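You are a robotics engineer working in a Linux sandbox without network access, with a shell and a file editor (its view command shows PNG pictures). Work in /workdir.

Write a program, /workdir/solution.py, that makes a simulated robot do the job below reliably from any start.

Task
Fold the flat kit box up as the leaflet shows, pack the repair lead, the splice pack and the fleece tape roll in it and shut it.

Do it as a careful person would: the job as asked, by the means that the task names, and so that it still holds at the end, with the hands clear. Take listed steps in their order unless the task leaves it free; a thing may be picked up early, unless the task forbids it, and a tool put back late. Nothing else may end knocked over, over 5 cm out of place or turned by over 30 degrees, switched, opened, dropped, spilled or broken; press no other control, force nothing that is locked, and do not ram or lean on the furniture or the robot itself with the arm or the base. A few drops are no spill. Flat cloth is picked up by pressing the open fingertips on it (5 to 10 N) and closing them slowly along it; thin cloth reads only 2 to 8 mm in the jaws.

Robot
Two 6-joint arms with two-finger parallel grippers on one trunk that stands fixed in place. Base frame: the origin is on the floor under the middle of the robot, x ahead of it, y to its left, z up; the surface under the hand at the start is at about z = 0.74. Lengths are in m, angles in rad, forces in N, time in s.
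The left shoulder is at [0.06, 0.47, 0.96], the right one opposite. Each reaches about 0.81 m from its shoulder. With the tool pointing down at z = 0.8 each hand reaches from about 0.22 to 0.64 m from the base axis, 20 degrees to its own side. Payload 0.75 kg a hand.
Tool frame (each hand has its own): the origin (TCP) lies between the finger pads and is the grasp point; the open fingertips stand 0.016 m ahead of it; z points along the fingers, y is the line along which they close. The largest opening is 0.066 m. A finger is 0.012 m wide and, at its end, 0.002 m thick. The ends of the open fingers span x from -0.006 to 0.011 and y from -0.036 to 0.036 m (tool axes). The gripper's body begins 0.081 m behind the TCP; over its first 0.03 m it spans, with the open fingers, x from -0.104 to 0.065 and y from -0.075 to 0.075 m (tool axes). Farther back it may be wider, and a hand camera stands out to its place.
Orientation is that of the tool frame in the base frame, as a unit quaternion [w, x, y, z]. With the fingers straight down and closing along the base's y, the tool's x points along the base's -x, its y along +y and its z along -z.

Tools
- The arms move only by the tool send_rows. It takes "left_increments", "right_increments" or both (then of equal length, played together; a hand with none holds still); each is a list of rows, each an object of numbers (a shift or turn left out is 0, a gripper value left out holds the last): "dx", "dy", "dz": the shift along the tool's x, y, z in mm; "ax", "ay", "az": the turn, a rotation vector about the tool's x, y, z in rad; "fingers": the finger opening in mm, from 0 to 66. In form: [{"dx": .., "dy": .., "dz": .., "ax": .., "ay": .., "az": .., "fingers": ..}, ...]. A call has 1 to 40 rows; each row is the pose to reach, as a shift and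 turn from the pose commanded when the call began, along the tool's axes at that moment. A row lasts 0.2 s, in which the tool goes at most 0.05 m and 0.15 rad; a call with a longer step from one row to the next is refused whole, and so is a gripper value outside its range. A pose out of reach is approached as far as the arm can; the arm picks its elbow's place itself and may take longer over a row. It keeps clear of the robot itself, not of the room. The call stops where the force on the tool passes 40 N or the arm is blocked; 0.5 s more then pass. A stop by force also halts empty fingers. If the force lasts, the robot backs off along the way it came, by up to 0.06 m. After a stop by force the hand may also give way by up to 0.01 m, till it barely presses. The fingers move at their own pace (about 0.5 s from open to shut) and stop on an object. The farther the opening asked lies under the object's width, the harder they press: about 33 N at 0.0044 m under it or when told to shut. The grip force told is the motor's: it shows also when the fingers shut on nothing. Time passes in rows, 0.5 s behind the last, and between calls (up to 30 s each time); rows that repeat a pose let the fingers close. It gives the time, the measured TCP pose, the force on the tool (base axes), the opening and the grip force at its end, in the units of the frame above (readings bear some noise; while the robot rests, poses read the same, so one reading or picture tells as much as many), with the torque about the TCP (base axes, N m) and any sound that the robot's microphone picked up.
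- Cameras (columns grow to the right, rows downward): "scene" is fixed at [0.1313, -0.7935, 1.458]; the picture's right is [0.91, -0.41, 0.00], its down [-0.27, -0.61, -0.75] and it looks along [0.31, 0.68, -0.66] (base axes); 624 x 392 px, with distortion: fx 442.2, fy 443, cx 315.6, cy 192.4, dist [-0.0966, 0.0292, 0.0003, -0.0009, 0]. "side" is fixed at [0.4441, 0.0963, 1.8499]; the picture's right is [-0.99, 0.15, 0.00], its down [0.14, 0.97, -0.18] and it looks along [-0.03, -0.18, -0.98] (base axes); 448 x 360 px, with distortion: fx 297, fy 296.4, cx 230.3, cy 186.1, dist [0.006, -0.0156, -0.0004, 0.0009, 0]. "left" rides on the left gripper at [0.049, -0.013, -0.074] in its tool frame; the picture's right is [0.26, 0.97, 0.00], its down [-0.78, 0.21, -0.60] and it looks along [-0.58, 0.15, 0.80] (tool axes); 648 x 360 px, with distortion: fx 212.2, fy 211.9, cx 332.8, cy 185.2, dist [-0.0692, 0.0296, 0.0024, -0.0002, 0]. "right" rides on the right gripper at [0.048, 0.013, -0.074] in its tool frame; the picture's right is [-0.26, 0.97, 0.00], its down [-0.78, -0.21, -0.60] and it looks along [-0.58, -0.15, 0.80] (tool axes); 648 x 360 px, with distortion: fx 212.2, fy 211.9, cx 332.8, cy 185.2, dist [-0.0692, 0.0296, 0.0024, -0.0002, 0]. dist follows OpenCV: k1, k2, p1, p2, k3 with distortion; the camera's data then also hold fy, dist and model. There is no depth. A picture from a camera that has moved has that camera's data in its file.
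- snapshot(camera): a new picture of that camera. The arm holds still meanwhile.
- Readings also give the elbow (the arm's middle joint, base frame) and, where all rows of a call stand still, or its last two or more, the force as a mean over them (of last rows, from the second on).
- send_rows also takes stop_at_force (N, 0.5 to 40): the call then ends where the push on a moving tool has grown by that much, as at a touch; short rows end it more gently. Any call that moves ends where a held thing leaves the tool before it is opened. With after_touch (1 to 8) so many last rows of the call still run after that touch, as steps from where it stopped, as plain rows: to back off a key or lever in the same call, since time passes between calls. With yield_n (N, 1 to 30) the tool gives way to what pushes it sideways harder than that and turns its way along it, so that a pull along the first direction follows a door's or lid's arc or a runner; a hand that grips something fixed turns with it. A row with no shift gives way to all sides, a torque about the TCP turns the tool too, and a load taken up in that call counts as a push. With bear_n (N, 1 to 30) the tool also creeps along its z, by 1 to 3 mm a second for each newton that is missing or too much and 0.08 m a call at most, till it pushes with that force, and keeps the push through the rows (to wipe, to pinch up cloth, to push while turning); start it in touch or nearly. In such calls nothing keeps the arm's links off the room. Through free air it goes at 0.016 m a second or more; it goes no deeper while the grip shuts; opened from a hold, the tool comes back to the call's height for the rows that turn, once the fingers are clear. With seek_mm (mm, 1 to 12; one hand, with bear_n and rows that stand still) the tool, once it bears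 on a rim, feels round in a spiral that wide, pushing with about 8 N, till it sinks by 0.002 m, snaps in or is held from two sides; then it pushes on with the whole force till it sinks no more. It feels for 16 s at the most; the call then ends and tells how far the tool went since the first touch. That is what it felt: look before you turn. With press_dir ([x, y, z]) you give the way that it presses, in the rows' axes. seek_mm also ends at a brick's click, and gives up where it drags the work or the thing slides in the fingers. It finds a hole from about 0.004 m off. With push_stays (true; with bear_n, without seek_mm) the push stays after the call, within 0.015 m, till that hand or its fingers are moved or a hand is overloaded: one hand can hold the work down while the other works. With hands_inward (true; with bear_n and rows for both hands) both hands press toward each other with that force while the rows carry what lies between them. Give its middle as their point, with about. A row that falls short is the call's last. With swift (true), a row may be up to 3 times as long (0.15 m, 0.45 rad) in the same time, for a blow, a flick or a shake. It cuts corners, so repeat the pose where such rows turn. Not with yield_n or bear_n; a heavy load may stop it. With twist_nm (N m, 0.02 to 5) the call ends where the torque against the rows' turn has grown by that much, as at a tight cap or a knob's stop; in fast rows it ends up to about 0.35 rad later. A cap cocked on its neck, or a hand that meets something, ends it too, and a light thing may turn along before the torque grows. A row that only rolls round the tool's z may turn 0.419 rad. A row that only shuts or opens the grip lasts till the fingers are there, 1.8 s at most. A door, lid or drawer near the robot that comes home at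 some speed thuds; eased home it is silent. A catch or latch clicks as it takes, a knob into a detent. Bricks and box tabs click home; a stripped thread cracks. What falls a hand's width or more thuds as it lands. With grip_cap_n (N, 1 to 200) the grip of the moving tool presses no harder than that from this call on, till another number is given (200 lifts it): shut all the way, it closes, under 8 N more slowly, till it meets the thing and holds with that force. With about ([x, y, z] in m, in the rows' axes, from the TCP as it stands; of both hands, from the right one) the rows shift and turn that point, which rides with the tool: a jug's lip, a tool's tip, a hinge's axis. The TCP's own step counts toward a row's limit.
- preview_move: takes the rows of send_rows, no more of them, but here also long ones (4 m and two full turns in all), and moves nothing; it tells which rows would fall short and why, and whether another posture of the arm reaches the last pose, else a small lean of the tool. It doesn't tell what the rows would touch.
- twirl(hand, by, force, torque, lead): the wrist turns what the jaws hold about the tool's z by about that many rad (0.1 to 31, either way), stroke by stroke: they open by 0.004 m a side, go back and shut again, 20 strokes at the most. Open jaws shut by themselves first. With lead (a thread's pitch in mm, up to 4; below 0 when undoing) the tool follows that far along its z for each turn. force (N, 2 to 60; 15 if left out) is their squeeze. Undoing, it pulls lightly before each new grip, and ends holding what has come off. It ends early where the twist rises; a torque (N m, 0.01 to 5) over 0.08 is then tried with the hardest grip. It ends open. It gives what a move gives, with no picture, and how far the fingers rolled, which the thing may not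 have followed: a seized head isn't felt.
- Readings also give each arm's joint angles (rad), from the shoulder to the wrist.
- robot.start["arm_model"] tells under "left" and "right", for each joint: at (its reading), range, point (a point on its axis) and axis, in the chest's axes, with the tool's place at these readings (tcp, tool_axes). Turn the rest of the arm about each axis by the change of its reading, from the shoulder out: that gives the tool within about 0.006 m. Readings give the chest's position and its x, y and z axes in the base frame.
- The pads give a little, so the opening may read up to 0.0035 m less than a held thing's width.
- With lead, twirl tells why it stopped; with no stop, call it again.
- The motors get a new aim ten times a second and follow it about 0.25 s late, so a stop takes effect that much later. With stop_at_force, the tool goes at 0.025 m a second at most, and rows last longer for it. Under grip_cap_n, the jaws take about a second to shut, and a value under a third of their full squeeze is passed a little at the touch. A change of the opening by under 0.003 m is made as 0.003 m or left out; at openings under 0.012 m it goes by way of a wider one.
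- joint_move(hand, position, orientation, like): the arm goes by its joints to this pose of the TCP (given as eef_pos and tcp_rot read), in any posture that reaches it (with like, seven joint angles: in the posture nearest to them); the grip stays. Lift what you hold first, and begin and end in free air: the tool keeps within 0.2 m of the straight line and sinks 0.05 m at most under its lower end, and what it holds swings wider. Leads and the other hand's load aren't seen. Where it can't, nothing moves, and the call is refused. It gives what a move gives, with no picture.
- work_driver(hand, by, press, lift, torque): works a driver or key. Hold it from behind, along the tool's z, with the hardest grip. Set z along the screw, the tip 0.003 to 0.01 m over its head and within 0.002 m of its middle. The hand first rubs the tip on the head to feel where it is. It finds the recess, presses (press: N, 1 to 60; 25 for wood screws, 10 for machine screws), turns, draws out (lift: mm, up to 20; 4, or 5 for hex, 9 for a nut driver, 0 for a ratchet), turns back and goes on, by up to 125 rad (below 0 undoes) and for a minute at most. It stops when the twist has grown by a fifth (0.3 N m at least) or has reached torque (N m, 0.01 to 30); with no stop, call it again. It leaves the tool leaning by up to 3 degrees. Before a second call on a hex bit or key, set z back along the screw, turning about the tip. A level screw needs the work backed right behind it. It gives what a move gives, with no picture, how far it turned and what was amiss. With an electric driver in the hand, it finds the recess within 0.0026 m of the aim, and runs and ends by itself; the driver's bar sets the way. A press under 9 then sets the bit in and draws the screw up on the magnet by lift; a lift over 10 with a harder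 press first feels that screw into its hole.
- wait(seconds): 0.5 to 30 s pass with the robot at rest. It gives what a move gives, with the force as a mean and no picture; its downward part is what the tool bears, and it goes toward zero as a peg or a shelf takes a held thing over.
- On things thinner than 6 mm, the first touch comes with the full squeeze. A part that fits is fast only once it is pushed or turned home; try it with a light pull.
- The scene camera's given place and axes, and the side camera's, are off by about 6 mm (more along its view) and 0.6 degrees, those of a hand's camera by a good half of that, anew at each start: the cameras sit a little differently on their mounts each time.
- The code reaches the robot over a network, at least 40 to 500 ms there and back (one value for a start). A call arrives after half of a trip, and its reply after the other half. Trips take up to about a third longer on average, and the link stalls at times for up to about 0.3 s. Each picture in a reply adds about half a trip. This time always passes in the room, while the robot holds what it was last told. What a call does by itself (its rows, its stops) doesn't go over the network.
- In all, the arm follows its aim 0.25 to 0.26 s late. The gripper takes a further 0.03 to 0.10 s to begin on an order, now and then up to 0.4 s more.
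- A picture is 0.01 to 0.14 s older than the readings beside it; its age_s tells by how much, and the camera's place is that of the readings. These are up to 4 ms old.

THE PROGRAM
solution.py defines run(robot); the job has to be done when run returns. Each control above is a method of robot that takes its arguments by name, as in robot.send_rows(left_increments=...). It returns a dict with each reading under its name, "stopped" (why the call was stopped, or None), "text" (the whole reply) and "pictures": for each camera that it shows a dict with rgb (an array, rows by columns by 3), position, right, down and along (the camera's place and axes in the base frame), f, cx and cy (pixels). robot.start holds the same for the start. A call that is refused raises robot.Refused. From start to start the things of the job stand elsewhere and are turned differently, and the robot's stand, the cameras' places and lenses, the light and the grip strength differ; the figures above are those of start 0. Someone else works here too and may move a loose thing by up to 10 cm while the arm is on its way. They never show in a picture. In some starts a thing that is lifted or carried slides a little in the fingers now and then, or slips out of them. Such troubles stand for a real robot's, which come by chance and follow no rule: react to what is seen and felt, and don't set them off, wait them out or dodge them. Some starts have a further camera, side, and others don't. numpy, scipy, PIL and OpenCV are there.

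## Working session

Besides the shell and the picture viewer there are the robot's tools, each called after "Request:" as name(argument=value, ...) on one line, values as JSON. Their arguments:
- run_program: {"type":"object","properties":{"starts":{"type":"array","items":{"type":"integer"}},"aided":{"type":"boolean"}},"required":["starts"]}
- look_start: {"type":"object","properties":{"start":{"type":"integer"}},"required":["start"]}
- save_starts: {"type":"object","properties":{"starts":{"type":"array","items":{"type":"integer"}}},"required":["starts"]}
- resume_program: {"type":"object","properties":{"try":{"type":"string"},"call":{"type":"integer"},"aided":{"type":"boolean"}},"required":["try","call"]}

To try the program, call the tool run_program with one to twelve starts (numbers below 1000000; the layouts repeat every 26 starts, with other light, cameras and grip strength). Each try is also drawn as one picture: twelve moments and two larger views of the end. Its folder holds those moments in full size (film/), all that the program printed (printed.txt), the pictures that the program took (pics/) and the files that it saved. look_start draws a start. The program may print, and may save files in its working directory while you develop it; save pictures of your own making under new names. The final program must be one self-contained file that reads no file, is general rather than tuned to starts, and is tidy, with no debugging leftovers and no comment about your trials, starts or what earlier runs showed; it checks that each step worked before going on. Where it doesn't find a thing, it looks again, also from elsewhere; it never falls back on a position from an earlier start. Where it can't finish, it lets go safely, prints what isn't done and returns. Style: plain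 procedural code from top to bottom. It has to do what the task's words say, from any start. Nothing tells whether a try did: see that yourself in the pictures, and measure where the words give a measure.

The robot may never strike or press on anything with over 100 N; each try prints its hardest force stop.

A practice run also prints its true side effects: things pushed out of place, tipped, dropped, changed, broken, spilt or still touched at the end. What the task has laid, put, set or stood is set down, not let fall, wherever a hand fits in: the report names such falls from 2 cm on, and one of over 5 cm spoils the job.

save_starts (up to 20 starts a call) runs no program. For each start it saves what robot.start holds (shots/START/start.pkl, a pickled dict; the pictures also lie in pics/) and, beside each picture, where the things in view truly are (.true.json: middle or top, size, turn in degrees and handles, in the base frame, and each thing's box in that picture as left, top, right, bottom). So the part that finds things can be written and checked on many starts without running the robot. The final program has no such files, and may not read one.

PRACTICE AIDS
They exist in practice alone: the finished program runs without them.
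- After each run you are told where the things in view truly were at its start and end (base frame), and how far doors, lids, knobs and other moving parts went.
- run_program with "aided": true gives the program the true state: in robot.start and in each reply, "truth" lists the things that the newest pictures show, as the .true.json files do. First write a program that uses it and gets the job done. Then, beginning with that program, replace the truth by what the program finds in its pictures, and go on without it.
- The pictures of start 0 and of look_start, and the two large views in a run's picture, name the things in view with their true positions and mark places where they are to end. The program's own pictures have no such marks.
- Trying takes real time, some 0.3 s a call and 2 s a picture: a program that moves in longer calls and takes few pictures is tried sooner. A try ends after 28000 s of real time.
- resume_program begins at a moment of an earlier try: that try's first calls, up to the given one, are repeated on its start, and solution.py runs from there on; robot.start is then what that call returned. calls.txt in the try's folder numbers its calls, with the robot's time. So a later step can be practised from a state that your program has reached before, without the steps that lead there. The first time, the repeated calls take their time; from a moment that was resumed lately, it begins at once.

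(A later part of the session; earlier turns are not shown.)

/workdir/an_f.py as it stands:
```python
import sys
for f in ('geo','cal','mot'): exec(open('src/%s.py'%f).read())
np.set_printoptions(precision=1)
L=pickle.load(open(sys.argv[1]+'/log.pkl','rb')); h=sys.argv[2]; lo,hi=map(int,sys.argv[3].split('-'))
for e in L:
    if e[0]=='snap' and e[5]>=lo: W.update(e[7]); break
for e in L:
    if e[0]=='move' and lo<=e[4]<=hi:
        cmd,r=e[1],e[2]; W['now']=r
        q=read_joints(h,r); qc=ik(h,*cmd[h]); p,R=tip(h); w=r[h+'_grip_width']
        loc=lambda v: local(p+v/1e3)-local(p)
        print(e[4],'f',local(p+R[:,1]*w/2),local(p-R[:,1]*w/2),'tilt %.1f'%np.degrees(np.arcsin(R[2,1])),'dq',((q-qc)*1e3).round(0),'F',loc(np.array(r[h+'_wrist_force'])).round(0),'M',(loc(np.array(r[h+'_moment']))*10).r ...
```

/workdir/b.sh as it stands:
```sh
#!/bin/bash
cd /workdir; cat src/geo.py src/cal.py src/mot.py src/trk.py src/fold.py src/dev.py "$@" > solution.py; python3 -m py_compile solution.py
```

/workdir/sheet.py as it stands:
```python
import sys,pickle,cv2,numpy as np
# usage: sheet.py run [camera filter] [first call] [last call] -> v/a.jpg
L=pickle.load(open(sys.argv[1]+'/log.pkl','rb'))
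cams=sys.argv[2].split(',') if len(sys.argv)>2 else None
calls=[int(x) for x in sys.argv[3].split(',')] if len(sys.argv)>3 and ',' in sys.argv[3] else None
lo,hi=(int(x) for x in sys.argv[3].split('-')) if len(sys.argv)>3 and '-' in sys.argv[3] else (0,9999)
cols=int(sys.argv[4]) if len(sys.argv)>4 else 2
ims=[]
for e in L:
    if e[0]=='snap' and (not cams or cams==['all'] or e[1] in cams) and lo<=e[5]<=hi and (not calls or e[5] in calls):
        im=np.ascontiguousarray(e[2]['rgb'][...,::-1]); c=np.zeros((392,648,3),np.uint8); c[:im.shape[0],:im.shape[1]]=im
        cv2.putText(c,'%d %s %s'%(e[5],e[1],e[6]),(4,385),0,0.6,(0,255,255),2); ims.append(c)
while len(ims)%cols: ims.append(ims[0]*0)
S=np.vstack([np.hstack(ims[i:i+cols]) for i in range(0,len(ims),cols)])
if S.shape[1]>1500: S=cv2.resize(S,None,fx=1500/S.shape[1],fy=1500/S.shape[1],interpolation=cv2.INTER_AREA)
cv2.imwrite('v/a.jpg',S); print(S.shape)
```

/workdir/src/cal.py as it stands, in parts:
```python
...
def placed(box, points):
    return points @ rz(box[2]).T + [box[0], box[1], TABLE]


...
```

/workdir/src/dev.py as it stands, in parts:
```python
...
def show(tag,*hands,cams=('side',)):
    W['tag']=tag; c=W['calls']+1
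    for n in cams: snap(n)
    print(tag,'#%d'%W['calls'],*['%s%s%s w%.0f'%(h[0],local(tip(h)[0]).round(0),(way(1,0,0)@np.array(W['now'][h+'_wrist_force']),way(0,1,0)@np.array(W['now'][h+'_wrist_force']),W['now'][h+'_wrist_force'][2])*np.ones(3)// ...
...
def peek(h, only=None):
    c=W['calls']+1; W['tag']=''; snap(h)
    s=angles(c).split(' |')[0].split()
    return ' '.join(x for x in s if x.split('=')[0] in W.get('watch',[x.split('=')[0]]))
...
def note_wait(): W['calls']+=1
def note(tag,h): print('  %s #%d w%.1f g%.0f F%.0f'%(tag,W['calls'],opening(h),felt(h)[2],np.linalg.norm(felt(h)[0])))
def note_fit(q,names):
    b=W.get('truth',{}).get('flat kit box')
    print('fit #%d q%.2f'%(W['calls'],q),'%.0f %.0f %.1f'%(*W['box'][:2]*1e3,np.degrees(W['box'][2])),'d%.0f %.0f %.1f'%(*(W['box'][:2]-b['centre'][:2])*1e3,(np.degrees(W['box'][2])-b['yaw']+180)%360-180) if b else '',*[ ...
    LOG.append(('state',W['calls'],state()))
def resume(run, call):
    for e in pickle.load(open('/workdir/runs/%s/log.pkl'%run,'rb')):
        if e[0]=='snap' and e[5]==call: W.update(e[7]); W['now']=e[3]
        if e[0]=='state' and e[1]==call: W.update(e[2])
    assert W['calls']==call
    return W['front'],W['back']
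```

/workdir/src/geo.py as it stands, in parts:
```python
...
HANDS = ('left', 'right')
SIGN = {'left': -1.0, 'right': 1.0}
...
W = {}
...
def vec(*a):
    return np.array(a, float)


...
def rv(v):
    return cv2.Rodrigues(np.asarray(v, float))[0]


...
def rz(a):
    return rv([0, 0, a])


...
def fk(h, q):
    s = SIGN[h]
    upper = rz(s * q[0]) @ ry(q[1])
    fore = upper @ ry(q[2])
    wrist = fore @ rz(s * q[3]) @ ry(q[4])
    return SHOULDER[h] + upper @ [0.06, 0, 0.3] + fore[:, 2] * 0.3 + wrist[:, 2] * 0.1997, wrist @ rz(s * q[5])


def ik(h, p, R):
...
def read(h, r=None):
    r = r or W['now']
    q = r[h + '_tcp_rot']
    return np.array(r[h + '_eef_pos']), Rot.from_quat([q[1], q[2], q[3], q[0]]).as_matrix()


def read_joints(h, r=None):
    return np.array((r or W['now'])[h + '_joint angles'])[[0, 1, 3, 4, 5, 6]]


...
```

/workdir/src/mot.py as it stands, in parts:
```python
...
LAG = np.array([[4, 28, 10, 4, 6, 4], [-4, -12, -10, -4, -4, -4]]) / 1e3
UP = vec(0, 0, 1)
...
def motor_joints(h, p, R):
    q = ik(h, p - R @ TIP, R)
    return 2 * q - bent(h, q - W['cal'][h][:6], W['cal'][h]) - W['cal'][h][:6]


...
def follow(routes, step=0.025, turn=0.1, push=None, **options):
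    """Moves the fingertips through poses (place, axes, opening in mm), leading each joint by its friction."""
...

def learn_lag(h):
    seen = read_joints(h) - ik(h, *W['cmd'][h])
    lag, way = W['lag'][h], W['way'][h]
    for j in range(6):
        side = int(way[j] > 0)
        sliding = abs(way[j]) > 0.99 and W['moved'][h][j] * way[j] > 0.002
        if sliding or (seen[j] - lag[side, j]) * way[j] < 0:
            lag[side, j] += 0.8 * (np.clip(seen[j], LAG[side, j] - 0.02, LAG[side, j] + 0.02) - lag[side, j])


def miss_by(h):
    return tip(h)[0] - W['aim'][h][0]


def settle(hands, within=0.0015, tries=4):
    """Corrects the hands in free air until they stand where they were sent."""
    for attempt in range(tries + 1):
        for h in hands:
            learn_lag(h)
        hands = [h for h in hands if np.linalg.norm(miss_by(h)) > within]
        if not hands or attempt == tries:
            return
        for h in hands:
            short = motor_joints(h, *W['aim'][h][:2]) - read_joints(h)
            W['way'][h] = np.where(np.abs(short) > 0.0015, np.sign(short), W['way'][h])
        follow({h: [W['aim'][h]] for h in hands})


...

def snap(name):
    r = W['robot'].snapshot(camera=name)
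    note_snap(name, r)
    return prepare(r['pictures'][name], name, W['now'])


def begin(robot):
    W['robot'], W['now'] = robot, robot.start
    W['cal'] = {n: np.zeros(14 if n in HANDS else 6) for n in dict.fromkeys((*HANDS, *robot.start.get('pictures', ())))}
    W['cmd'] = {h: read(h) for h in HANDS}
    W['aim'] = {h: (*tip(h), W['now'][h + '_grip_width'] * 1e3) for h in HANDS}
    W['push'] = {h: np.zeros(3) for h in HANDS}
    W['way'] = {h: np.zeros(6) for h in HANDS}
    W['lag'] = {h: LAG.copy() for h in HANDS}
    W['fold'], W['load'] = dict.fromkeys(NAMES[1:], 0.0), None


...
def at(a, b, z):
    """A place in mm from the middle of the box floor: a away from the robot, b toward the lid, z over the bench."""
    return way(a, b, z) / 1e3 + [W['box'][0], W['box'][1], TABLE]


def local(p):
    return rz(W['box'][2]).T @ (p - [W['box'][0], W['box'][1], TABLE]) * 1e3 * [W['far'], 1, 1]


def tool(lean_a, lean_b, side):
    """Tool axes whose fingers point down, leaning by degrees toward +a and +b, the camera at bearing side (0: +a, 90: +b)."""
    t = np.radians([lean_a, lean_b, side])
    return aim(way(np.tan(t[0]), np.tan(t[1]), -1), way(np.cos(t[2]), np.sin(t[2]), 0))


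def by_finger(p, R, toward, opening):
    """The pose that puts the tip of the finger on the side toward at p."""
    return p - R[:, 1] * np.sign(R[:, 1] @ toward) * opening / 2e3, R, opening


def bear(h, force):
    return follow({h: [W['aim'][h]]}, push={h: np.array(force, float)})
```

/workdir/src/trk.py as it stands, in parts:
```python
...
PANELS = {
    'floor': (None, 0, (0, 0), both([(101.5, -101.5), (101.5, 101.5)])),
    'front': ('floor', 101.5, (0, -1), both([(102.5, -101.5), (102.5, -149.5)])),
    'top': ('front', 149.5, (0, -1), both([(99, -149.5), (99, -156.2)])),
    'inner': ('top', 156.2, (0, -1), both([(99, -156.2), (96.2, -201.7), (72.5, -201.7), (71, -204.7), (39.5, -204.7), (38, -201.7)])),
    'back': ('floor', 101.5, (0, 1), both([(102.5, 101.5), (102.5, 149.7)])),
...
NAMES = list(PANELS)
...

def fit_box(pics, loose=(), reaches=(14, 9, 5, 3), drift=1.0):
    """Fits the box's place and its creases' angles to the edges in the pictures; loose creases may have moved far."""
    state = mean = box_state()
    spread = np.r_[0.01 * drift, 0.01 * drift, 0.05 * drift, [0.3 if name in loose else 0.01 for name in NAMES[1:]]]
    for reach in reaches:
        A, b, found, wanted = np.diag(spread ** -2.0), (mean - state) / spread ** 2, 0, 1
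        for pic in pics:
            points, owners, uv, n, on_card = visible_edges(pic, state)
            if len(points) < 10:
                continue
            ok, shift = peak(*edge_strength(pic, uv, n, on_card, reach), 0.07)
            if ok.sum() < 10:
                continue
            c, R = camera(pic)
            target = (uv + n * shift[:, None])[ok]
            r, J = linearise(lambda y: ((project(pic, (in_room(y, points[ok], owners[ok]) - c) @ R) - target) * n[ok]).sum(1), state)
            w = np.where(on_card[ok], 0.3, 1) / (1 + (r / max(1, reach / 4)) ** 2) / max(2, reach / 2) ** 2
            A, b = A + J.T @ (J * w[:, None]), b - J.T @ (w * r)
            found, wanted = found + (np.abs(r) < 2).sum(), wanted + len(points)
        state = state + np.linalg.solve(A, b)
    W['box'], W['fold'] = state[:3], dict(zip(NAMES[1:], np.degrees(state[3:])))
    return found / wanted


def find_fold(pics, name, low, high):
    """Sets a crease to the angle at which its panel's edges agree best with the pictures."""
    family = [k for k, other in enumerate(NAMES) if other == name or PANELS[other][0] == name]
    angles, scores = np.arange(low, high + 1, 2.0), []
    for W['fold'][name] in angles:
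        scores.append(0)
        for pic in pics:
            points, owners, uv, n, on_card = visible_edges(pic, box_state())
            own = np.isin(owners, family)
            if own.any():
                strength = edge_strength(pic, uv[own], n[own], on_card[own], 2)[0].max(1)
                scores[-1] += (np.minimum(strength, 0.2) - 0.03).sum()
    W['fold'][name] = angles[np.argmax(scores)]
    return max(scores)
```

View /workdir/v/a.jpg

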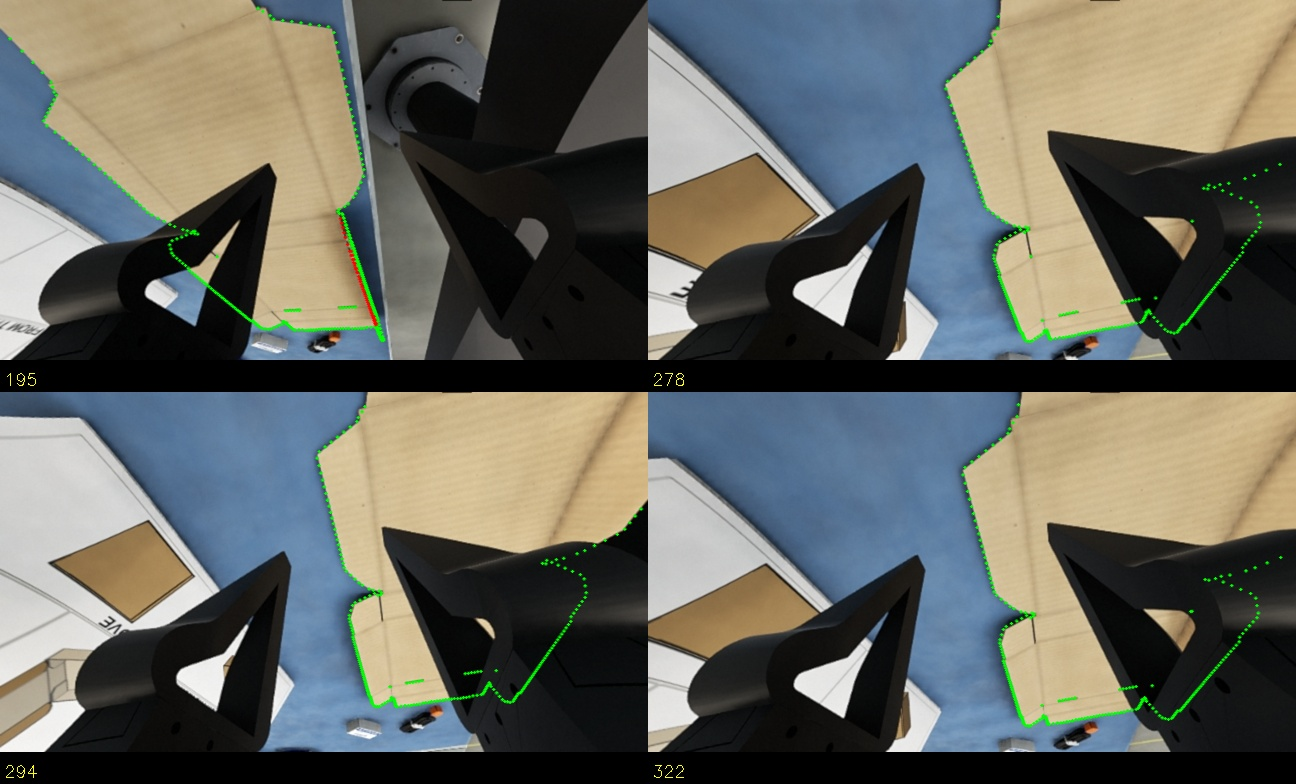

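```bash
cd /workdir
python3 - <<'E'
import re
s=open('src/mot.py').read()
a=s.index('def learn_lag'); b=s.index('def miss_by')
s=s[:a]+'''def learn_lag(h):
    """In free air, learns how far each joint trails its command; a gross gap means that the robot has reset the command."""
    seen = read_joints(h) - ik(h, *W['cmd'][h])
    lag, way = W['lag'][h], W['way'][h]
    sliding = (np.abs(way) > 0.99) & (W['moved'].get(h, 0) * way > 0.002)
    expected = np.where(sliding, np.where(way > 0, lag[1], lag[0]), np.clip(seen, lag[1], lag[0]))
    if np.abs(seen - expected).max() > 0.035:
        note('resync %s' % ((seen - expected) * 1e3).round(), h)
        W['cmd'][h] = fk(h, read_joints(h) - expected)
        return
    for j in range(6):
        side = int(way[j] > 0)
        if sliding[j] or (seen[j] - lag[side, j]) * way[j] < 0:
            lag[side, j] += 0.8 * (np.clip(seen[j], LAG[side, j] - 0.025, LAG[side, j] + 0.025) - lag[side, j])


'''+s[b:]
a=s.index('def settle'); b=s.index('def snap')
s=s[:a]+'''def correct(h):
    """Makes the next move take up what the hand has missed in free air."""
    learn_lag(h)
    short = motor_joints(h, *W['aim'][h][:2]) - read_joints(h)
    W['way'][h] = np.where(np.abs(short) > 0.0015, np.sign(short), W['way'][h])


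def move(h, p, R=None, fingers=None, **options):
    return follow({h: [(p, R, fingers)]}, **options)


def above(pose, mm):
    return (pose[0] + UP * mm / 1e3, *pose[1:])


def land(goals, heights=(26, 16, 8)):
    """Lowers the hands onto their goals in steps that each correct the last."""
    for height in heights:
        follow({h: [above(goal, height)] for h, goal in goals.items()})
        for h in goals:
            correct(h)
    return follow({h: [goal] for h, goal in goals.items()}, step=0.005)


'''+s[b:]
s=s.replace("    W['fold'], W['load'] =","    W['moved'] = {}\n    W['fold'], W['load'] =")
open('src/mot.py','w').write(s)

s=open('src/trk.py').read()
s=s.replace('''def fit_box(pics, loose=(), reaches=(14, 9, 5, 3), drift=1.0):
    """Fits the box's place and its creases' angles to the edges in the pictures; loose creases may have moved far."""
''','''def family(names):
    """The numbers of these panels and of all that hang on them."""
    members = []
    for k, name in enumerate(NAMES):
        if name in names or (k and NAMES.index(PANELS[name][0]) in members):
            members.append(k)
    return members


def fit_box(pics, loose=(), reaches=(14, 9, 5, 3), unknown=(), drift=1.0):
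    """Fits the box's place and its creases' angles to the edges in the pictures; loose creases may have moved far."""
''')
s=s.replace("""0.07)
            if ok.sum() < 10:""","""0.07)
            ok &= ~np.isin(owners, family(unknown))
            if ok.sum() < 10:""")
s=s.replace("    family = [k for k, other in enumerate(NAMES) if other == name or PANELS[other][0] == name]\n","")
s=s.replace("own = np.isin(owners, family)","own = np.isin(owners, family([name]))")
open('src/trk.py','w').write(s)
E
cat > src/fold.py <<'E'


def felt(h):
    return np.array(W['now'][h + '_wrist_force']), np.array(W['now'][h + '_moment']), W['now'][h + '_grasp_force']


def opening(h):
    return W['now'][h + '_grip_width'] * 1e3


def pause(seconds):
    W['now'] = W['robot'].wait(seconds=seconds)
    note_wait()


def end_of(h):
    """-1 for the hand at the box's front, +1 for the hand at its lid."""
    return -1 if h == W['front'] else 1


def other(h):
    return HANDS[h == HANDS[0]]


def rise(hands, height=90):
    routes = {h: [above(W['aim'][h], max(0, height - local(W['aim'][h][0])[2]))] for h in hands}
    follow(routes, 0.04, push={h: np.zeros(3) for h in hands})
    for h in hands:
        learn_lag(h)


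def travel(goals, height=110):
    """Lifts the hands, carries them across and lowers them to their goals."""
    routes = {}
    for h, goal in goals.items():
        routes[h] = [above(pose, max(0, height - local(pose[0])[2])) for pose in (W['aim'][h], goal)] + [goal]
    return follow(routes, 0.045, 0.14, push={h: np.zeros(3) for h in goals})


def lookout(h, b=150):
    s = end_of(h)
    return at(0, s * b, 150), tool(0, -s * 15, s * 90), 66


def parking(h):
    s = end_of(h)
    return at(-20, s * 270, 150), tool(0, 0, s * 90), 66


def look(hands, ranges={}):
    """Refits the box to new pictures; ranges gives the creases that have moved and the angles between which they lie."""
    pics = [snap(h) for h in hands]
    fit_box(pics, (), (20, 12, 7), ranges)
    for name, (low, high) in ranges.items():
        find_fold(pics, name, low, high)
    quality = fit_box(pics, ranges, (6, 4, 3))
    note_fit(quality, ranges)
    return quality


def survey(ranges={}):
    travel({h: lookout(h) for h in HANDS})
    return look(HANDS, ranges)


def station():
    return vec(0.40, -0.02 * SIGN[W['front']], np.round(W['box'][2] / np.pi) * np.pi)


def slide_box(front_rows=(-170, -20), lid_rows=(190, 330), half_width=70):
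    start, goal = W['box'].copy(), station()
    spots = {}
    for h in HANDS:
        rows = np.linspace(*(front_rows if h == W['front'] else lid_rows), 8)
        grid = np.array([(x, y, 3) for x in np.linspace(-half_width, half_width, 8) for y in rows]) / 1e3
        off = [np.linalg.norm((placed(box, grid)[:, :2] - [0.38, -0.2 * SIGN[h]]) * [2, 1], axis=1) for box in (start, goal)]
        spots[h] = grid[np.max(off, 0).argmin()]
    poses = {h: [(placed(box, spots[h]), rz(box[2] - start[2]) @ tool(0, 0, 90 * end_of(h)), 20)
                 for box in np.linspace(start, goal, 8)] for h in HANDS}
    travel({h: above(poses[h][0], 30) for h in HANDS})
    land({h: poses[h][0] for h in HANDS}, (16, 8))
    follow({h: poses[h][:1] for h in HANDS}, push={h: -UP * 9 for h in HANDS})
    follow({h: poses[h][1:] for h in HANDS}, step=0.015)
    rise(HANDS)
    W['box'] = goal


def keep_station():
    for attempt in range(3):
        if np.abs((W['box'] - station()) / [0.012, 0.02, 0.07]).max() < 1:
            return
        slide_box((-40, -20), (240, 260), 10)
        survey()


def jaws(crease, tilt, width, inset=1.5):
    """The pose with one fingertip on the card just behind a crease, and the other toward its flap, raised by tilt degrees."""
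    out, upright = way(*crease['out'], 0), tool(*crease['tool'])
    R = rv(np.cross(out, UP) * np.radians(tilt)) @ upright
    return by_finger(at(*crease['place'], 3 + 5 * abs(upright[2, 0])) - out * inset / 1e3, R, -out, width)


def open_out(h, crease, tilt):
    wide = crease['length'] + 9
    follow({h: [jaws(crease, tilt * 0.9, (opening(h) + wide) / 2), jaws(crease, tilt * 0.7, wide), jaws(crease, -1, wide)]},
           push={h: -UP * 7})


def prise(h, crease, tilt=36):
    """Clamps a flat flap between its edge and a fingertip that bears on the card behind its crease, and rocks it up."""
    inset = 7
    span = crease['length'] + inset
    land({h: above(jaws(crease, -3.5, span + 8, inset), 0.5)})
    follow({h: [above(jaws(crease, -3.5, w, inset), 0.5) for w in np.linspace(span + 8, span - 0.5, 3)]})
    bear(h, -UP * 20)
    route = [jaws(crease, t, span - 2, inset - 1) for t in (-3, -3, -3, -2.5, -2, -1.5, -1)]
    route += [jaws(crease, t, span - 4 - t / 12, inset - 3) for t in np.linspace(2, tilt, 8)]
    done = follow({h: [(p, R, span - 18) for p, R, _ in route]}, grip_cap_n=16)
    held = done and felt(h)[2] > 5
    note('prise', h)
    open_out(h, crease, tilt)
    return held


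def squeeze(h, crease, cap):
    while opening(h) > 5:
        width = max(opening(h) - 6, 0)
        if not follow({h: [(*jaws(crease, -2, width + 1)[:2], width)] * 2}, grip_cap_n=cap) or opening(h) > width + 2:
            break
    return opening(h)


def rock(h, crease, cap, tilt=48):
    """With a fingertip in the crease, closes on the raised flap and bends it further. Gives the opening that held it."""
    bear(h, -UP * 13)
    width = squeeze(h, crease, cap)
    done = follow({h: [(*jaws(crease, t, width - max(t, 0) / 10)[:2], max(0, width - 22)) for t in (-2, -2, *np.linspace(-2, tilt, 10))]})
    held = opening(h) if done and felt(h)[2] > 5 and opening(h) > 1 else 0
    if 0 < held < 6:
        pause(25)
    note('rock %.1f' % width, h)
    open_out(h, crease, tilt)
    return held


def crease_up(h, name, enough=70):
    """Bends a flap that lies on the bench far over, so that it springs back to nearly upright."""
    crease = CREASES[name]
    for attempt in range(12):
        if W['fold'][name] > enough:
            return True
        keep_station()
        if np.linalg.norm(W['aim'][other(h)][0] - parking(other(h))[0]) > 0.05:
            travel({other(h): parking(other(h))})
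        travel({h: above(jaws(crease, -3, crease['length'] + 15), 60)}, 90)
        if W['fold'][name] < 11:
            raised = prise(h, crease)
        else:
            raised = land({h: jaws(crease, -2, crease['length'] + 9, 2.5)})
        for cap in (20, 30, 30, 30, 30, 30) if raised and enough > 30 else ():
            if rock(h, crease, cap) < 6:
                break
        rise([h], 70)
        travel({h: lookout(h, crease['view'])})
        look([h], {name: (0, 90)})
    return False


def hold_down(h, a, b, force=18):
    """Presses the card onto the bench with both fingertips, leaning away from the other hand."""
    pose = at(a, b, 5.5), tool(0, -end_of(h) * 30, end_of(h) * 90), 60
    travel({h: above(pose, 60)})
    land({h: pose}, (16, 8))
    bear(h, -UP * force)


def fold_ear(h, s):
    """Sweeps an ear inward with one finger, then pinches it toward its side wall, which the other finger backs."""
    e = end_of(h)
    R = tool(0, -e * 17, e * 90)
    route = [by_finger(at(s * a, e * b, 22), R, way(-s, 0, 0), width) for a, b, width in
             ((128, 132, 6), (104, 132, 6), (84, 128, 30), (72, 116, 44), (66, 98, 46), (66, 80, 44), (72, 68, 35), (84, 64, 20))]
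    travel({h: above(route[0], 50)}, 80)
    land({h: route[0]}, (20,))
    for k, pose in enumerate(route[1:]):
        follow({h: [pose]}, step=0.008, grip_cap_n=20)
        note('ear %s' % peek(h), h)
    pause(3)
    follow({h: [by_finger(at(s * 66, e * 66, 22), R, way(-s, 0, 0), 48), by_finger(at(s * 66, e * 66, 75), R, way(-s, 0, 0), 48)]}, step=0.01)
    note('ear %s' % peek(h), h)


CREASES = {'near side': dict(place=(-101.5, -50), out=(-1, 0), length=48.4, tool=(0, 0, -90), view=150),
           'far side': dict(place=(101.5, -80), out=(1, 0), length=48.4, tool=(0, 12, -90), view=150),
           'near wing': dict(place=(-97, 270), out=(-1, 0), length=40.3, tool=(0, 0, 90), view=330),
           'far wing': dict(place=(97, 295), out=(1, 0), length=40.3, tool=(0, 0, 90), view=330),
           'flap': dict(place=(0, 342.7), out=(0, 1), length=42, tool=(0, 0, 180), view=330),
           'top': dict(place=(0, -149.5), out=(0, -1), length=52.2, tool=(0, 0, 180), view=180)}
E
cat > src/e11.py <<'E'
def main():
    F,L=resume('021_start0',23); W['moved']={}
    look(HANDS); slide_box(); survey()
    for n in ('near side','far side'): print(n,crease_up(F,n))
    survey({'near side':(50,90),'far side':(50,90)})
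    W['watch']=['Ns','Fs','Nfe','Ffe','Nbe','Fbe']
    travel({F:parking(F)})
    hold_down(L,0,40)
    fold_ear(F,-1)
    fold_ear(F,1)
    rise(HANDS)
    survey({'near front ear':(0,120),'far front ear':(0,120),'near side':(50,90),'far side':(50,90)})
    show('end',cams=('side','scene'))
E
./b.sh src/e11.py
```

```text
(no output)
```

Request:
resume_program(try="021_start0", call=23, aided=true)

```text
start 0: the program ran to its end; ended at 344 s after 170 calls; force stops 1, the hardest at 40 N; side effects: none; picture: runs/029_start0/film.png
truly, at the start (base frame, m): flat kit box middle [0.423, -0.054, 0.741], turned -179.0 degrees; repair lead middle [0.415, 0.324, 0.75], turned -129.0 degrees; flat kit box inside top [0.423, -0.056, 0.743], turned -179.0 degrees; splice pack middle [0.558, 0.316, 0.751], turned 127.0 degrees; fleece tape roll middle [0.518, -0.493, 0.749], turned 78.0 degrees; flat kit box inner wall middle [0.42, 0.126, 0.741], turned to 0.0 degrees (shut 90.0, open 0.0); flat kit box wall top middle [0.42, 0.099, 0.741], turned to -0.0 degrees (shut 90.0, open 0.0); flat kit box front wall middle [0.421, 0.072, 0.741], turned to -0.0 degrees (shut 90.0, open 0.0); flat kit box right front ear middle [0.295, 0.071, 0.741], turned to -0.0 degrees (shut 90.0, open 0.0); flat kit box left front ear middle [0.546, 0.076, 0.741], turned to -0.0 degrees (shut 90.0, open 0.0); flat kit box right back ear middle [0.3, -0.182, 0.741], turned to 0.0 degrees (shut 90.0, open 0.0); flat kit box right side middle [0.297, -0.057, 0.741], turned to 0.0 degrees (shut 90.0, open 0.0); flat kit box back wall middle [0.426, -0.18, 0.741], turned to -0.0 degrees (shut 90.0, open 0.0); flat kit box right lid wing middle [0.312, -0.306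, 0.741], turned to 0.0 degrees (shut 90.0, open 0.0); flat kit box left side middle [0.549, -0.052, 0.741], turned to 0.0 degrees (shut 90.0, open 0.0); flat kit box lid middle [0.428, -0.3, 0.741], turned to 0.0 degrees (shut 90.0, open 0.0)
truly, at the end (base frame, m): flat kit box middle [0.474, -0.018, 0.741], turned 145.0 degrees; repair lead middle [0.415, 0.324, 0.75], turned -129.0 degrees; flat kit box inside top [0.473, -0.019, 0.743], turned 145.0 degrees; splice pack middle [0.558, 0.316, 0.751], turned 127.0 degrees; fleece tape roll middle [0.518, -0.493, 0.749], turned 78.0 degrees; flat kit box right front ear middle [0.458, 0.15, 0.764], turned to -1.2 degrees (shut 90.0, open 0.0); flat kit box back wall middle [0.401, -0.12, 0.741], turned to -0.0 degrees (shut 90.0, open 0.0); flat kit box left back ear middle [0.489, -0.181, 0.765], turned to 0.1 degrees (shut 90.0, open 0.0); flat kit box right back ear middle [0.312, -0.056, 0.764], turned to -0.5 degrees (shut 90.0, open 0.0); flat kit box right side middle [0.385, 0.046, 0.764], turned to 70.5 degrees (shut 90.0, open 0.0); flat kit box lid middle [0.332, -0.219, 0.741], turned to -0.0 degrees (shut 90.0, open 0.0); flat kit box left side middle [0.561, -0.079, 0.765], turned to 78.1 degrees (shut 90.0, open 0.0); flat kit box left lid wing middle [0.424, -0.288, 0.742], turned to 1.4 degrees (shut 90.0, open 0.0); flat kit box right lid wing middle [0.235, -0.154, 0.742], turned to 1.3 degrees (shut 90.0, open 0.0); flat kit box front wall middle [0.547, 0.085, 0.742], turned to 0.3 degrees (shut 90.0, open 0.0); flat kit box wall top middle [0.563, 0.107, 0.742], turned to 0.7 degrees (shut 90.0, open 0.0)
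truly, parts that move: flat kit box inner wall turns from 90 (shut) to 0 (open) degrees: 0 at the start, 0 to 3 on the way, 0.9 at the end; flat kit box wall top turns from 90 (shut) to 0 (open) degrees: -0 at the start, -0.2 to 2.8 on the way, 0.7 at the end; flat kit box front wall turns from 90 (shut) to 0 (open) degrees: -0 at the start, -7.1 to 1.3 on the way, 0.3 at the end; flat kit box right front ear turns from 90 (shut) to 0 (open) degrees: -0 at the start, -2.9 to 16.5 on the way, -1.2 at the end; flat kit box left front ear turns from 90 (shut) to 0 (open) degrees: -0 at the start, -1.5 to 0.2 on the way, -1 at the end; flat kit box right back ear turns from 90 (shut) to 0 (open) degrees: 0 at the start, -0.7 to 0.1 on the way, -0.5 at the end; flat kit box right side turns from 90 (shut) to 0 (open) degrees: 0 at the start, 0 to 132.1 on the way, 70.5 at the end; flat kit box back wall turns from 90 (shut) to 0 (open) degrees: -0 at the start, -0.1 to 2 on the way, -0 at the end
fit #25 q0.39 413 -2 181.0 d8 4 -0.0
fit #35 q0.65 403 17 180.3 d9 3 0.3
  prise #44 w36.6 g0 F25
fit #48 q0.71 404 17 180.0 d9 3 0.0 nesi 14/0?
  rock 48.4 #57 w43.1 g18 F32
  rock 36.6 #65 w14.9 g0 F12
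fit #69 q0.71 403 13 180.6 d10 3 -0.4 nesi 64/0?
  rock 4.3 #86 w2.2 g21 F18
fit #90 q0.74 404 15 181.9 d9 3 -0.1 nesi 78/0?
near side True
  prise #98 w43.4 g16 F17
  rock 41.2 #104 w32.5 g13 F21
  rock 35.7 #113 w12.1 g0 F10
fit #117 q0.78 408 15 181.7 d9 2 -0.3 fasi 66/0?
  rock 1.9 #134 w2.2 g21 F18
fit #138 q0.76 407 18 181.4 d10 3 0.4 fasi 79/0?
far side True
fit #141 q0.73 407 18 181.5 d10 3 0.5 nesi 78/0? fasi 79/0?
  ear Ffe=-1 Fs=79 Nfe=12 Ns=94 #152 w5.9 g0 F13
  ear Ffe=-1 Fs=79 Nfe=16 Ns=112 #154 w28.8 g0 F28
  call 155 stopped in row 2 (left hand): force at 40 N 
  ear Ffe=-1 Fs=79 Nfe=16 Ns=116 #156 w43.1 g0 F10
  ear Ffe=-1 Fs=79 Nfe=16 Ns=115 #158 w45.9 g0 F15
  ear Ffe=-1 Fs=79 Nfe=16 Ns=114 #160 w42.8 g0 F22
  ear Ffe=-1 Fs=79 Nfe=16 Ns=115 #162 w35.0 g0 F28
  ear Ffe=-1 Fs=79 Nfe=15 Ns=114 #164 w20.1 g0 F15
  ear Ffe=-1 Fs=79 Nfe=5 Ns=109 #167 w48.7 g2 F31
  ear Ffe=-1 Fs=78 Nfe=-2 Ns=75 #172 w7.4 g0 F21
  ear Ffe=-1 Fs=78 Nfe=-2 Ns=71 #174 w30.4 g0 F22
  ear Ffe=-1 Fs=78 Nfe=-1 Ns=70 #176 w44.0 g0 F20
  ear Ffe=-1 Fs=78 Nfe=-1 Ns=70 #178 w46.8 g0 F20
  ear Ffe=-1 Fs=78 Nfe=-1 Ns=70 #180 w44.0 g0 F19
  ear Ffe=-1 Fs=78 Nfe=-1 Ns=70 #182 w35.0 g0 F24
  ear Ffe=-1 Fs=78 Nfe=-1 Ns=70 #184 w20.1 g0 F24
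  ear Ffe=-1 Fs=78 Nfe=-1 Ns=70 #187 w48.0 g0 F9
  resync [ -6. -42. -16.  -1.  -7.  22.] #188 w60.5 g0 F7
fit #191 q0.08 398 26 180.6 d-76 44 35.6 nefrea 2/-1 fafrea 78/-1? nesi 86/70 fasi 66/78
end #193 Flw=1 Fs=78 Nfe=-1 Nlw=1 Ns=70 |474 -18 741 145 t0
```

```bash
cd /workdir; python3 an_f.py runs/029_start0 left 142-166 | cut -c1-170; python3 an_f.py runs/029_start0 right 142-166 | cut -c1-170; python3 sheet.py runs/029_start0 all 152,154,156,158
```

```text
142 f [  12.  -270.4  155.3] [ -51.5 -270.   155.1] tilt 0.2 dq [-4. 16. -3. 16. -8. -5.] F [12.  8. -2.] M [-2.  2.  0.] w63.5 g0 
143 f [  10.8 -271.1  154.6] [ -52.7 -270.7  154.5] tilt 0.0 dq [-4. 15.  1. 16. -8. -5.] F [10.  7. -3.] M [-2.  1.  1.] w63.5 g0 
144 f [  10.9 -271.   155.3] [ -52.6 -270.7  155.2] tilt 0.1 dq [-4. 13.  1. 16. -8. -5.] F [11.  6. -3.] M [-2.  1.  1.] w63.5 g0 
145 f [  10.8 -271.5  155.1] [ -52.7 -271.1  155. ] tilt 0.1 dq [-5. 13.  2. 16. -8. -5.] F [10.  6. -3.] M [-1.  1.  0.] w63.5 g0 
146 f [  10.8 -271.5  155.1] [ -52.7 -271.1  155. ] tilt 0.1 dq [-5. 13.  2. 16. -8. -5.] F [ 9.  6. -3.] M [-1.  1.  1.] w63.5 g0 
147 f [  10.9 -271.5  155.8] [ -52.6 -271.   155.6] tilt 0.2 dq [-5. 11.  2. 16. -8. -5.] F [ 9.  6. -3.] M [-2.  1.  1.] w63.5 g0 
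148 f [-125.4 -129.    74.3] [-134.7 -129.1   74.3] tilt 0.3 dq [  1. -16.  -7.  -3.  -2.   7.] F [2. 0. 5.] M [ 0. -2. -0.] w9.3 g0 
149 f [-127.  -129.2   44.9] [-133.2 -129.2   44.9] tilt 0.4 dq [  2. -19.  -7. -10.   0.  15.] F [3. 3. 6.] M [ 2. -2. -1.] w6.2 g0 
150 f [-130.2 -130.7   21.8] [-136.4 -130.7   21.9] tilt -0.1 dq [  2. -18.  -3.  11.  -2. -10.] F [1. 1. 6.] M [ 2. -2. -2.] w6.2 g0 
151 f [-105.7 -127.5   24.3] [-111.6 -127.6   24.3] tilt 0.2 dq [  8. -20.  12.  11.  -8.   2.] F [-10.  -8.   4.] M [-2.  2.  2.] w5.9 g0 
153 f [ -89.6 -126.2   23.8] [-118.4 -126.7   24.2] tilt -0.8 dq [  5. -22.  18.  16.   5. -13.] F [-18. -19.  11.] M [-3.  4.  3.] w28.8 g0 
155 f [ -79.6 -124.2   22.7] [-122.7 -124.2   23.9] tilt -1.5 dq [ -9. -34.  42.  19.  10. -13.] F [6. 6. 3.] M [ 2.  1. -1.] w43.1 g0 STOP
157 f [ -64.  -102.5   23.3] [-109.9 -102.2   23.6] tilt -0.5 dq [-12. -22.  17.  -7.   6.  10.] F [ -8. -10.   8.] M [ 2. -1. -1.] w45.9 g0 
159 f [-62.5 -85.1  23.1] [-105.3  -84.5   23.3] tilt -0.2 dq [-15. -22.  20.  -2.  -4.   8.] F [ -8. -18.   9.] M [-0.  1.  2.] w42.8 g0 
161 f [-64.9 -76.   22.6] [-99.9 -75.   22.9] tilt -0.4 dq [-21. -19.  15. -14.   6.  29.] F [ -9. -23.  11.] M [-5.  5.  6.] w35.0 g0 
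163 f [-80.7 -64.2  22.7] [-100.8  -64.1   22.7] tilt 0.1 dq [ -6. -15.   9.  -6.   4.   9.] F [ -7. -11.   7.] M [1. 0. 0.] w20.1 g0 
166 f [-69.2 -74.9  53.5] [-117.9  -75.1   54.5] tilt -1.1 dq [ -1.  70.  25. -10. -12.   5.] F [  4.   6. -30.] M [2. 2. 1.] w48.7 g2 
142 f [-32.7 150.6 146.1] [ 33.3 150.9 145.8] tilt 0.3 dq [-3. -2.  8.  1.  3.  1.] F [-8.  7.  2.] M [-2. -2.  1.] w66.0 g0 
143 f [-30.3  42.5  59.9] [28.6 42.5 59.8] tilt 0.1 dq [-3. -5. -2.  2. -1. -6.] F [ 3. -1.  5.] M [-2. -2.  2.] w58.9 g0 
144 f [-30.7  43.8  15.2] [28.2 43.7 15. ] tilt 0.1 dq [-3. -3. -3. -5.  2. -1.] F [ 2. -1.  5.] M [-1. -2.  2.] w58.9 g0 
145 f [-30.5  40.2  12. ] [28.4 40.3 11.6] tilt 0.4 dq [-2. -1.  4. -7.  7.  7.] F [-9. 10.  5.] M [-1. -2.  1.] w58.9 g0 
146 f [-30.4  40.    5.7] [28.5 40.1  5.4] tilt 0.3 dq [ -2.  -1.  -2. -10.  12.  13.] F [-10.   9.   7.] M [-2. -1.  1.] w58.9 g0 
147 f [-29.9  39.7   6.3] [29.  39.5  6.4] tilt -0.1 dq [  0. -42. -26.  14.   0.  13.] F [ 2. -0. 23.] M [-0. -1. -0.] w58.9 g0 
148 f [-29.4  39.6   6.2] [29.5 39.5  6.5] tilt -0.2 dq [  0. -42. -26.  13.  -2.  14.] F [ 3. -1. 23.] M [-0. -1. -0.] w58.9 g0 
149 f [-29.4  39.6   6.2] [29.5 39.5  6.5] tilt -0.2 dq [  0. -42. -26.  13.  -2.  14.] F [ 2. -0. 23.] M [-0. -1. -0.] w58.9 g0 
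150 f [-29.4  39.6   6.2] [29.5 39.5  6.5] tilt -0.2 dq [  0. -42. -26.  13.  -2.  14.] F [ 3. -0. 22.] M [ 0. -1. -1.] w58.9 g0 
151 f [-29.3  39.9   6.1] [29.6 39.7  6.4] tilt -0.3 dq [  0. -42. -26.  11.  -2.  14.] F [ 2. -2. 21.] M [-0. -1.  0.] w58.9 g0 
153 f [-29.   39.6   7.2] [29.9 39.4  7.6] tilt -0.4 dq [  0. -44. -26.  11.  -2.  14.] F [-0.  2. 25.] M [ 0.  2. -2.] w58.9 g0 
155 f [-24.2  43.4   7.1] [34.7 44.   7.4] tilt -0.3 dq [-11. -44. -26.   9.  -2.  18.] F [1. 1. 4.] M [-1.  1.  0.] w58.9 g0 STOP
157 f [-20.3  46.2   7.9] [38.6 46.9  8.6] tilt -0.6 dq [-19. -46. -26.   7.  -2.  13.] F [ 3. -0. -1.] M [-1. -1.  2.] w58.9 g1 
159 f [-20.7  45.8   7.9] [38.2 46.6  8.5] tilt -0.6 dq [-18. -46. -26.   7.  -2.  14.] F [2. 2. 2.] M [-1. -1.  2.] w58.9 g0 
161 f [-21.4  45.    8.5] [37.5 45.6  9.1] tilt -0.6 dq [-16. -47. -26.   7.  -2.  14.] F [2. 4. 3.] M [-1. -1.  2.] w58.9 g0 
163 f [-24.6  42.4   8.6] [34.3 42.7  9.2] tilt -0.6 dq [ -9. -47. -26.   9.  -2.  14.] F [ 2. -0.  1.] M [-1. -1.  2.] w58.9 g0 
166 f [-23.6  30.8  28.4] [35.9 32.4 29.2] tilt -0.8 dq [  0. -77. -31.  30.  -3.  34.] F [-5.  1. 15.] M [ 1. -2. -0.] w59.5 g2 
(784, 1296, 3)
```

View /workdir/v/a.jpg

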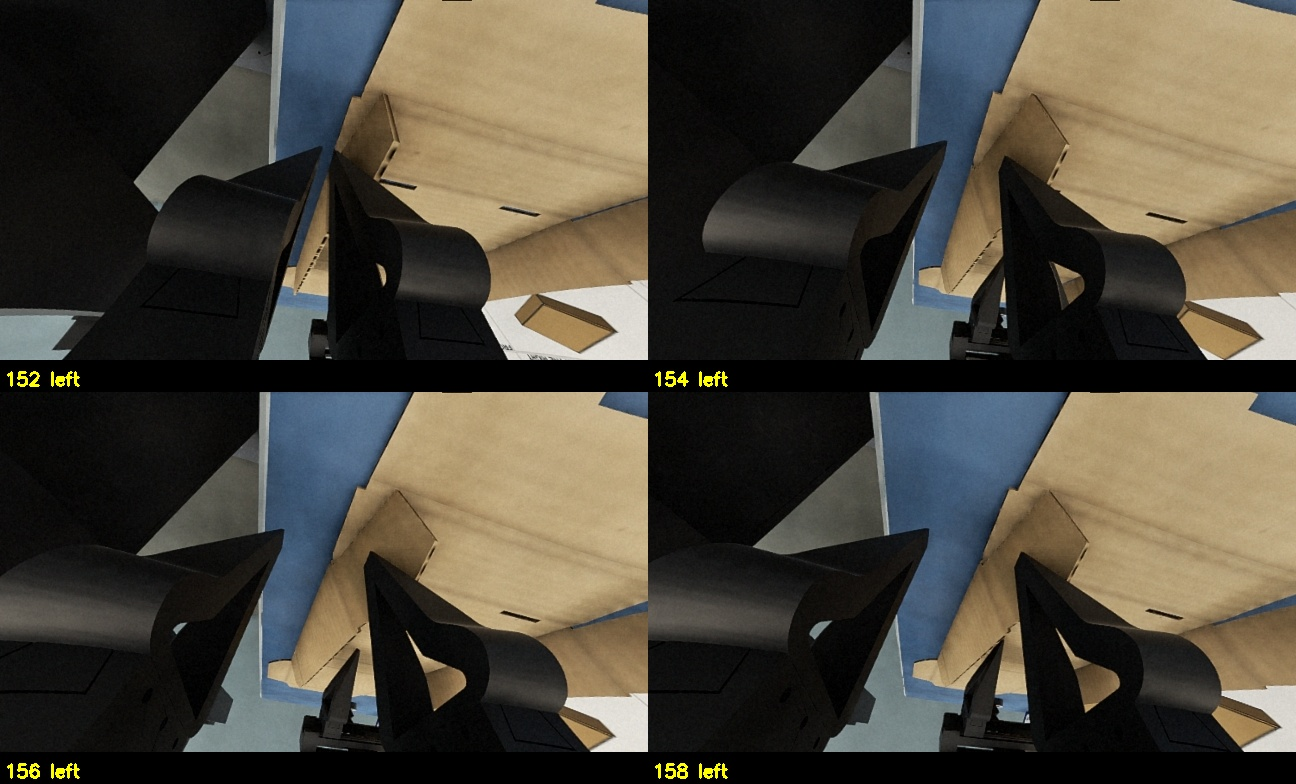

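```bash
cd /workdir
python3 - <<'E'
s=open('src/fold.py').read()
a=s.index('def fold_ear'); b=s.index('CREASES = ')
s=s[:a]+'''def fold_ear(h, s, top=140):
    """Sweeps an ear inward with the tip of the outer finger, low down so that the side wall stays as it is."""
    e = end_of(h)
    R = tool(0, -e * 35, e * 90)

    def pose(angle, z=13):
        t = np.radians(angle)
        return by_finger(at(s * (103 - 46 * np.sin(t) + 2 * np.cos(t)), e * (102 + 46 * np.cos(t) + 2 * np.sin(t)), z), R, way(s, 0, 0), 66)
    travel({h: pose(-25, 70)}, 80)
    land({h: pose(-25)}, (20, 10))
    for k in np.arange(0, top, 20):
        follow({h: [pose(k + 10), pose(k + 20)]}, step=0.008)
        note('ear %s' % peek(h), h)
    pause(10)
    follow({h: [pose(k) for k in np.arange(top - 20, 40, -20)] + [pose(40), pose(40, 70)]}, step=0.02)
    note('ear %s' % peek(h), h)


'''+s[b:]
open('src/fold.py','w').write(s)
E
cat > src/e12.py <<'E'
def main():
    F,L=resume('029_start0',141)
    W['watch']=['Ns','Fs','Nfe','Ffe','Nbe','Fbe']
    travel({F:parking(F)})
    hold_down(L,0,40)
    fold_ear(F,-1)
    fold_ear(F,1)
    rise(HANDS)
    survey({'near front ear':(0,120),'far front ear':(0,120),'near side':(50,90),'far side':(50,90)})
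    show('end',cams=('side','scene'))
E
./b.sh src/e12.py
```

```text
(no output)
```

Request:
resume_program(try="029_start0", call=141, aided=true)

```text
start 0: the program ran to its end; ended at 362 s after 54 calls; force stops 0; side effects: none; picture: runs/030_start0/film.png
truly, at the start (base frame, m): flat kit box middle [0.423, -0.054, 0.741], turned -179.0 degrees; repair lead middle [0.415, 0.324, 0.75], turned -129.0 degrees; flat kit box inside top [0.423, -0.056, 0.743], turned -179.0 degrees; splice pack middle [0.558, 0.316, 0.751], turned 127.0 degrees; fleece tape roll middle [0.518, -0.493, 0.749], turned 78.0 degrees; flat kit box inner wall middle [0.42, 0.126, 0.741], turned to 0.0 degrees (shut 90.0, open 0.0); flat kit box wall top middle [0.42, 0.099, 0.741], turned to -0.0 degrees (shut 90.0, open 0.0); flat kit box front wall middle [0.421, 0.072, 0.741], turned to -0.0 degrees (shut 90.0, open 0.0); flat kit box right front ear middle [0.295, 0.071, 0.741], turned to -0.0 degrees (shut 90.0, open 0.0); flat kit box left front ear middle [0.546, 0.076, 0.741], turned to -0.0 degrees (shut 90.0, open 0.0); flat kit box right back ear middle [0.3, -0.182, 0.741], turned to 0.0 degrees (shut 90.0, open 0.0); flat kit box right side middle [0.297, -0.057, 0.741], turned to 0.0 degrees (shut 90.0, open 0.0); flat kit box back wall middle [0.426, -0.18, 0.741], turned to -0.0 degrees (shut 90.0, open 0.0); flat kit box right lid wing middle [0.312, -0.306, 0.741], turned to 0.0 degrees (shut 90.0, open 0.0); flat kit box left side middle [0.549, -0.052, 0.741], turned to 0.0 degrees (shut 90.0, open 0.0); flat kit box lid middle [0.428, -0.3, 0.741], turned to 0.0 degrees (shut 90.0, open 0.0)
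truly, at the end (base frame, m): flat kit box middle [0.395, 0.012, 0.741], turned -178.0 degrees; repair lead middle [0.415, 0.324, 0.75], turned -129.0 degrees; flat kit box inside top [0.395, 0.011, 0.743], turned -178.0 degrees; splice pack middle [0.558, 0.316, 0.751], turned 127.0 degrees; fleece tape roll middle [0.518, -0.493, 0.749], turned 78.0 degrees; flat kit box left front ear middle [0.474, 0.115, 0.773], turned to 85.3 degrees (shut 90.0, open 0.0); flat kit box back wall middle [0.399, -0.113, 0.742], turned to 0.0 degrees (shut 90.0, open 0.0); flat kit box wall top middle [0.391, 0.165, 0.742], turned to -0.1 degrees (shut 90.0, open 0.0); flat kit box inner wall middle [0.39, 0.192, 0.742], turned to 0.1 degrees (shut 90.0, open 0.0); flat kit box right front ear middle [0.312, 0.113, 0.773], turned to 81.4 degrees (shut 90.0, open 0.0); flat kit box front wall middle [0.392, 0.138, 0.742], turned to 0.5 degrees (shut 90.0, open 0.0); flat kit box left back ear middle [0.507, -0.11, 0.764], turned to 0.0 degrees (shut 90.0, open 0.0); flat kit box right back ear middle [0.29, -0.116, 0.764], turned to -0.2 degrees (shut 90.0, open 0.0); flat kit box lid middle [0.402, -0.234, 0.742], turned to -0.0 degrees (shut 90.0, open 0.0); flat kit box left lid wing middle [0.518, -0.234, 0.742], turned to 0.6 degrees (shut 90.0, open 0.0); flat kit box right lid wing middle [0.286, -0.24, 0.742], turned to 0.3 degrees (shut 90.0, open 0.0)
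truly, parts that move: flat kit box inner wall turns from 90 (shut) to 0 (open) degrees: 0 at the start, 0 to 0.1 on the way, 0.1 at the end; flat kit box wall top turns from 90 (shut) to 0 (open) degrees: -0 at the start, -0.2 to -0 on the way, -0.1 at the end; flat kit box front wall turns from 90 (shut) to 0 (open) degrees: -0 at the start, -0 to 1.3 on the way, 0.5 at the end; flat kit box right front ear turns from 90 (shut) to 0 (open) degrees: -0 at the start, -0.9 to 137.1 on the way, 81.4 at the end; flat kit box left front ear turns from 90 (shut) to 0 (open) degrees: -0 at the start, -1.5 to 143.5 on the way, 85.3 at the end; flat kit box right back ear turns from 90 (shut) to 0 (open) degrees: 0 at the start, -0.3 to 0.1 on the way, -0.2 at the end; flat kit box right side turns from 90 (shut) to 0 (open) degrees: 0 at the start, 0 to 132.1 on the way, 72.8 at the end; flat kit box back wall turns from 90 (shut) to 0 (open) degrees: -0 at the start, -0.1 to 0.4 on the way, 0 at the end
  ear Ffe=-1 Fs=79 Nfe=24 Ns=80 #153 w63.5 g1 F14
  ear Ffe=-1 Fs=79 Nfe=47 Ns=80 #155 w63.5 g1 F15
  ear Ffe=-1 Fs=79 Nfe=67 Ns=80 #157 w63.5 g0 F14
  ear Ffe=-1 Fs=79 Nfe=86 Ns=79 #159 w63.5 g0 F15
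  ear Ffe=-1 Fs=79 Nfe=103 Ns=78 #161 w63.5 g0 F14
  ear Ffe=-1 Fs=79 Nfe=120 Ns=77 #163 w63.5 g0 F15
  ear Ffe=-1 Fs=79 Nfe=137 Ns=75 #165 w63.5 g0 F11
  ear Ffe=-1 Fs=79 Nfe=81 Ns=73 #168 w63.5 g0 F9
  ear Ffe=21 Fs=79 Nfe=81 Ns=73 #174 w63.5 g1 F18
  ear Ffe=40 Fs=79 Nfe=81 Ns=73 #176 w63.5 g1 F17
  ear Ffe=61 Fs=79 Nfe=81 Ns=73 #178 w63.5 g0 F18
  ear Ffe=83 Fs=79 Nfe=81 Ns=73 #180 w63.5 g0 F15
  ear Ffe=103 Fs=79 Nfe=81 Ns=73 #182 w63.5 g0 F16
  ear Ffe=123 Fs=78 Nfe=81 Ns=73 #184 w63.5 g0 F16
  ear Ffe=141 Fs=76 Nfe=81 Ns=73 #186 w63.5 g0 F18
  ear Ffe=85 Fs=72 Nfe=81 Ns=73 #189 w63.5 g0 F9
fit #193 q0.70 405 15 181.8 d10 3 -0.2 nefrea 83/81 fafrea 87/85 nesi 74/73? fasi 73/72?
end #195 Ffe=85 Nfe=81 |395 12 741 -178 t0
```

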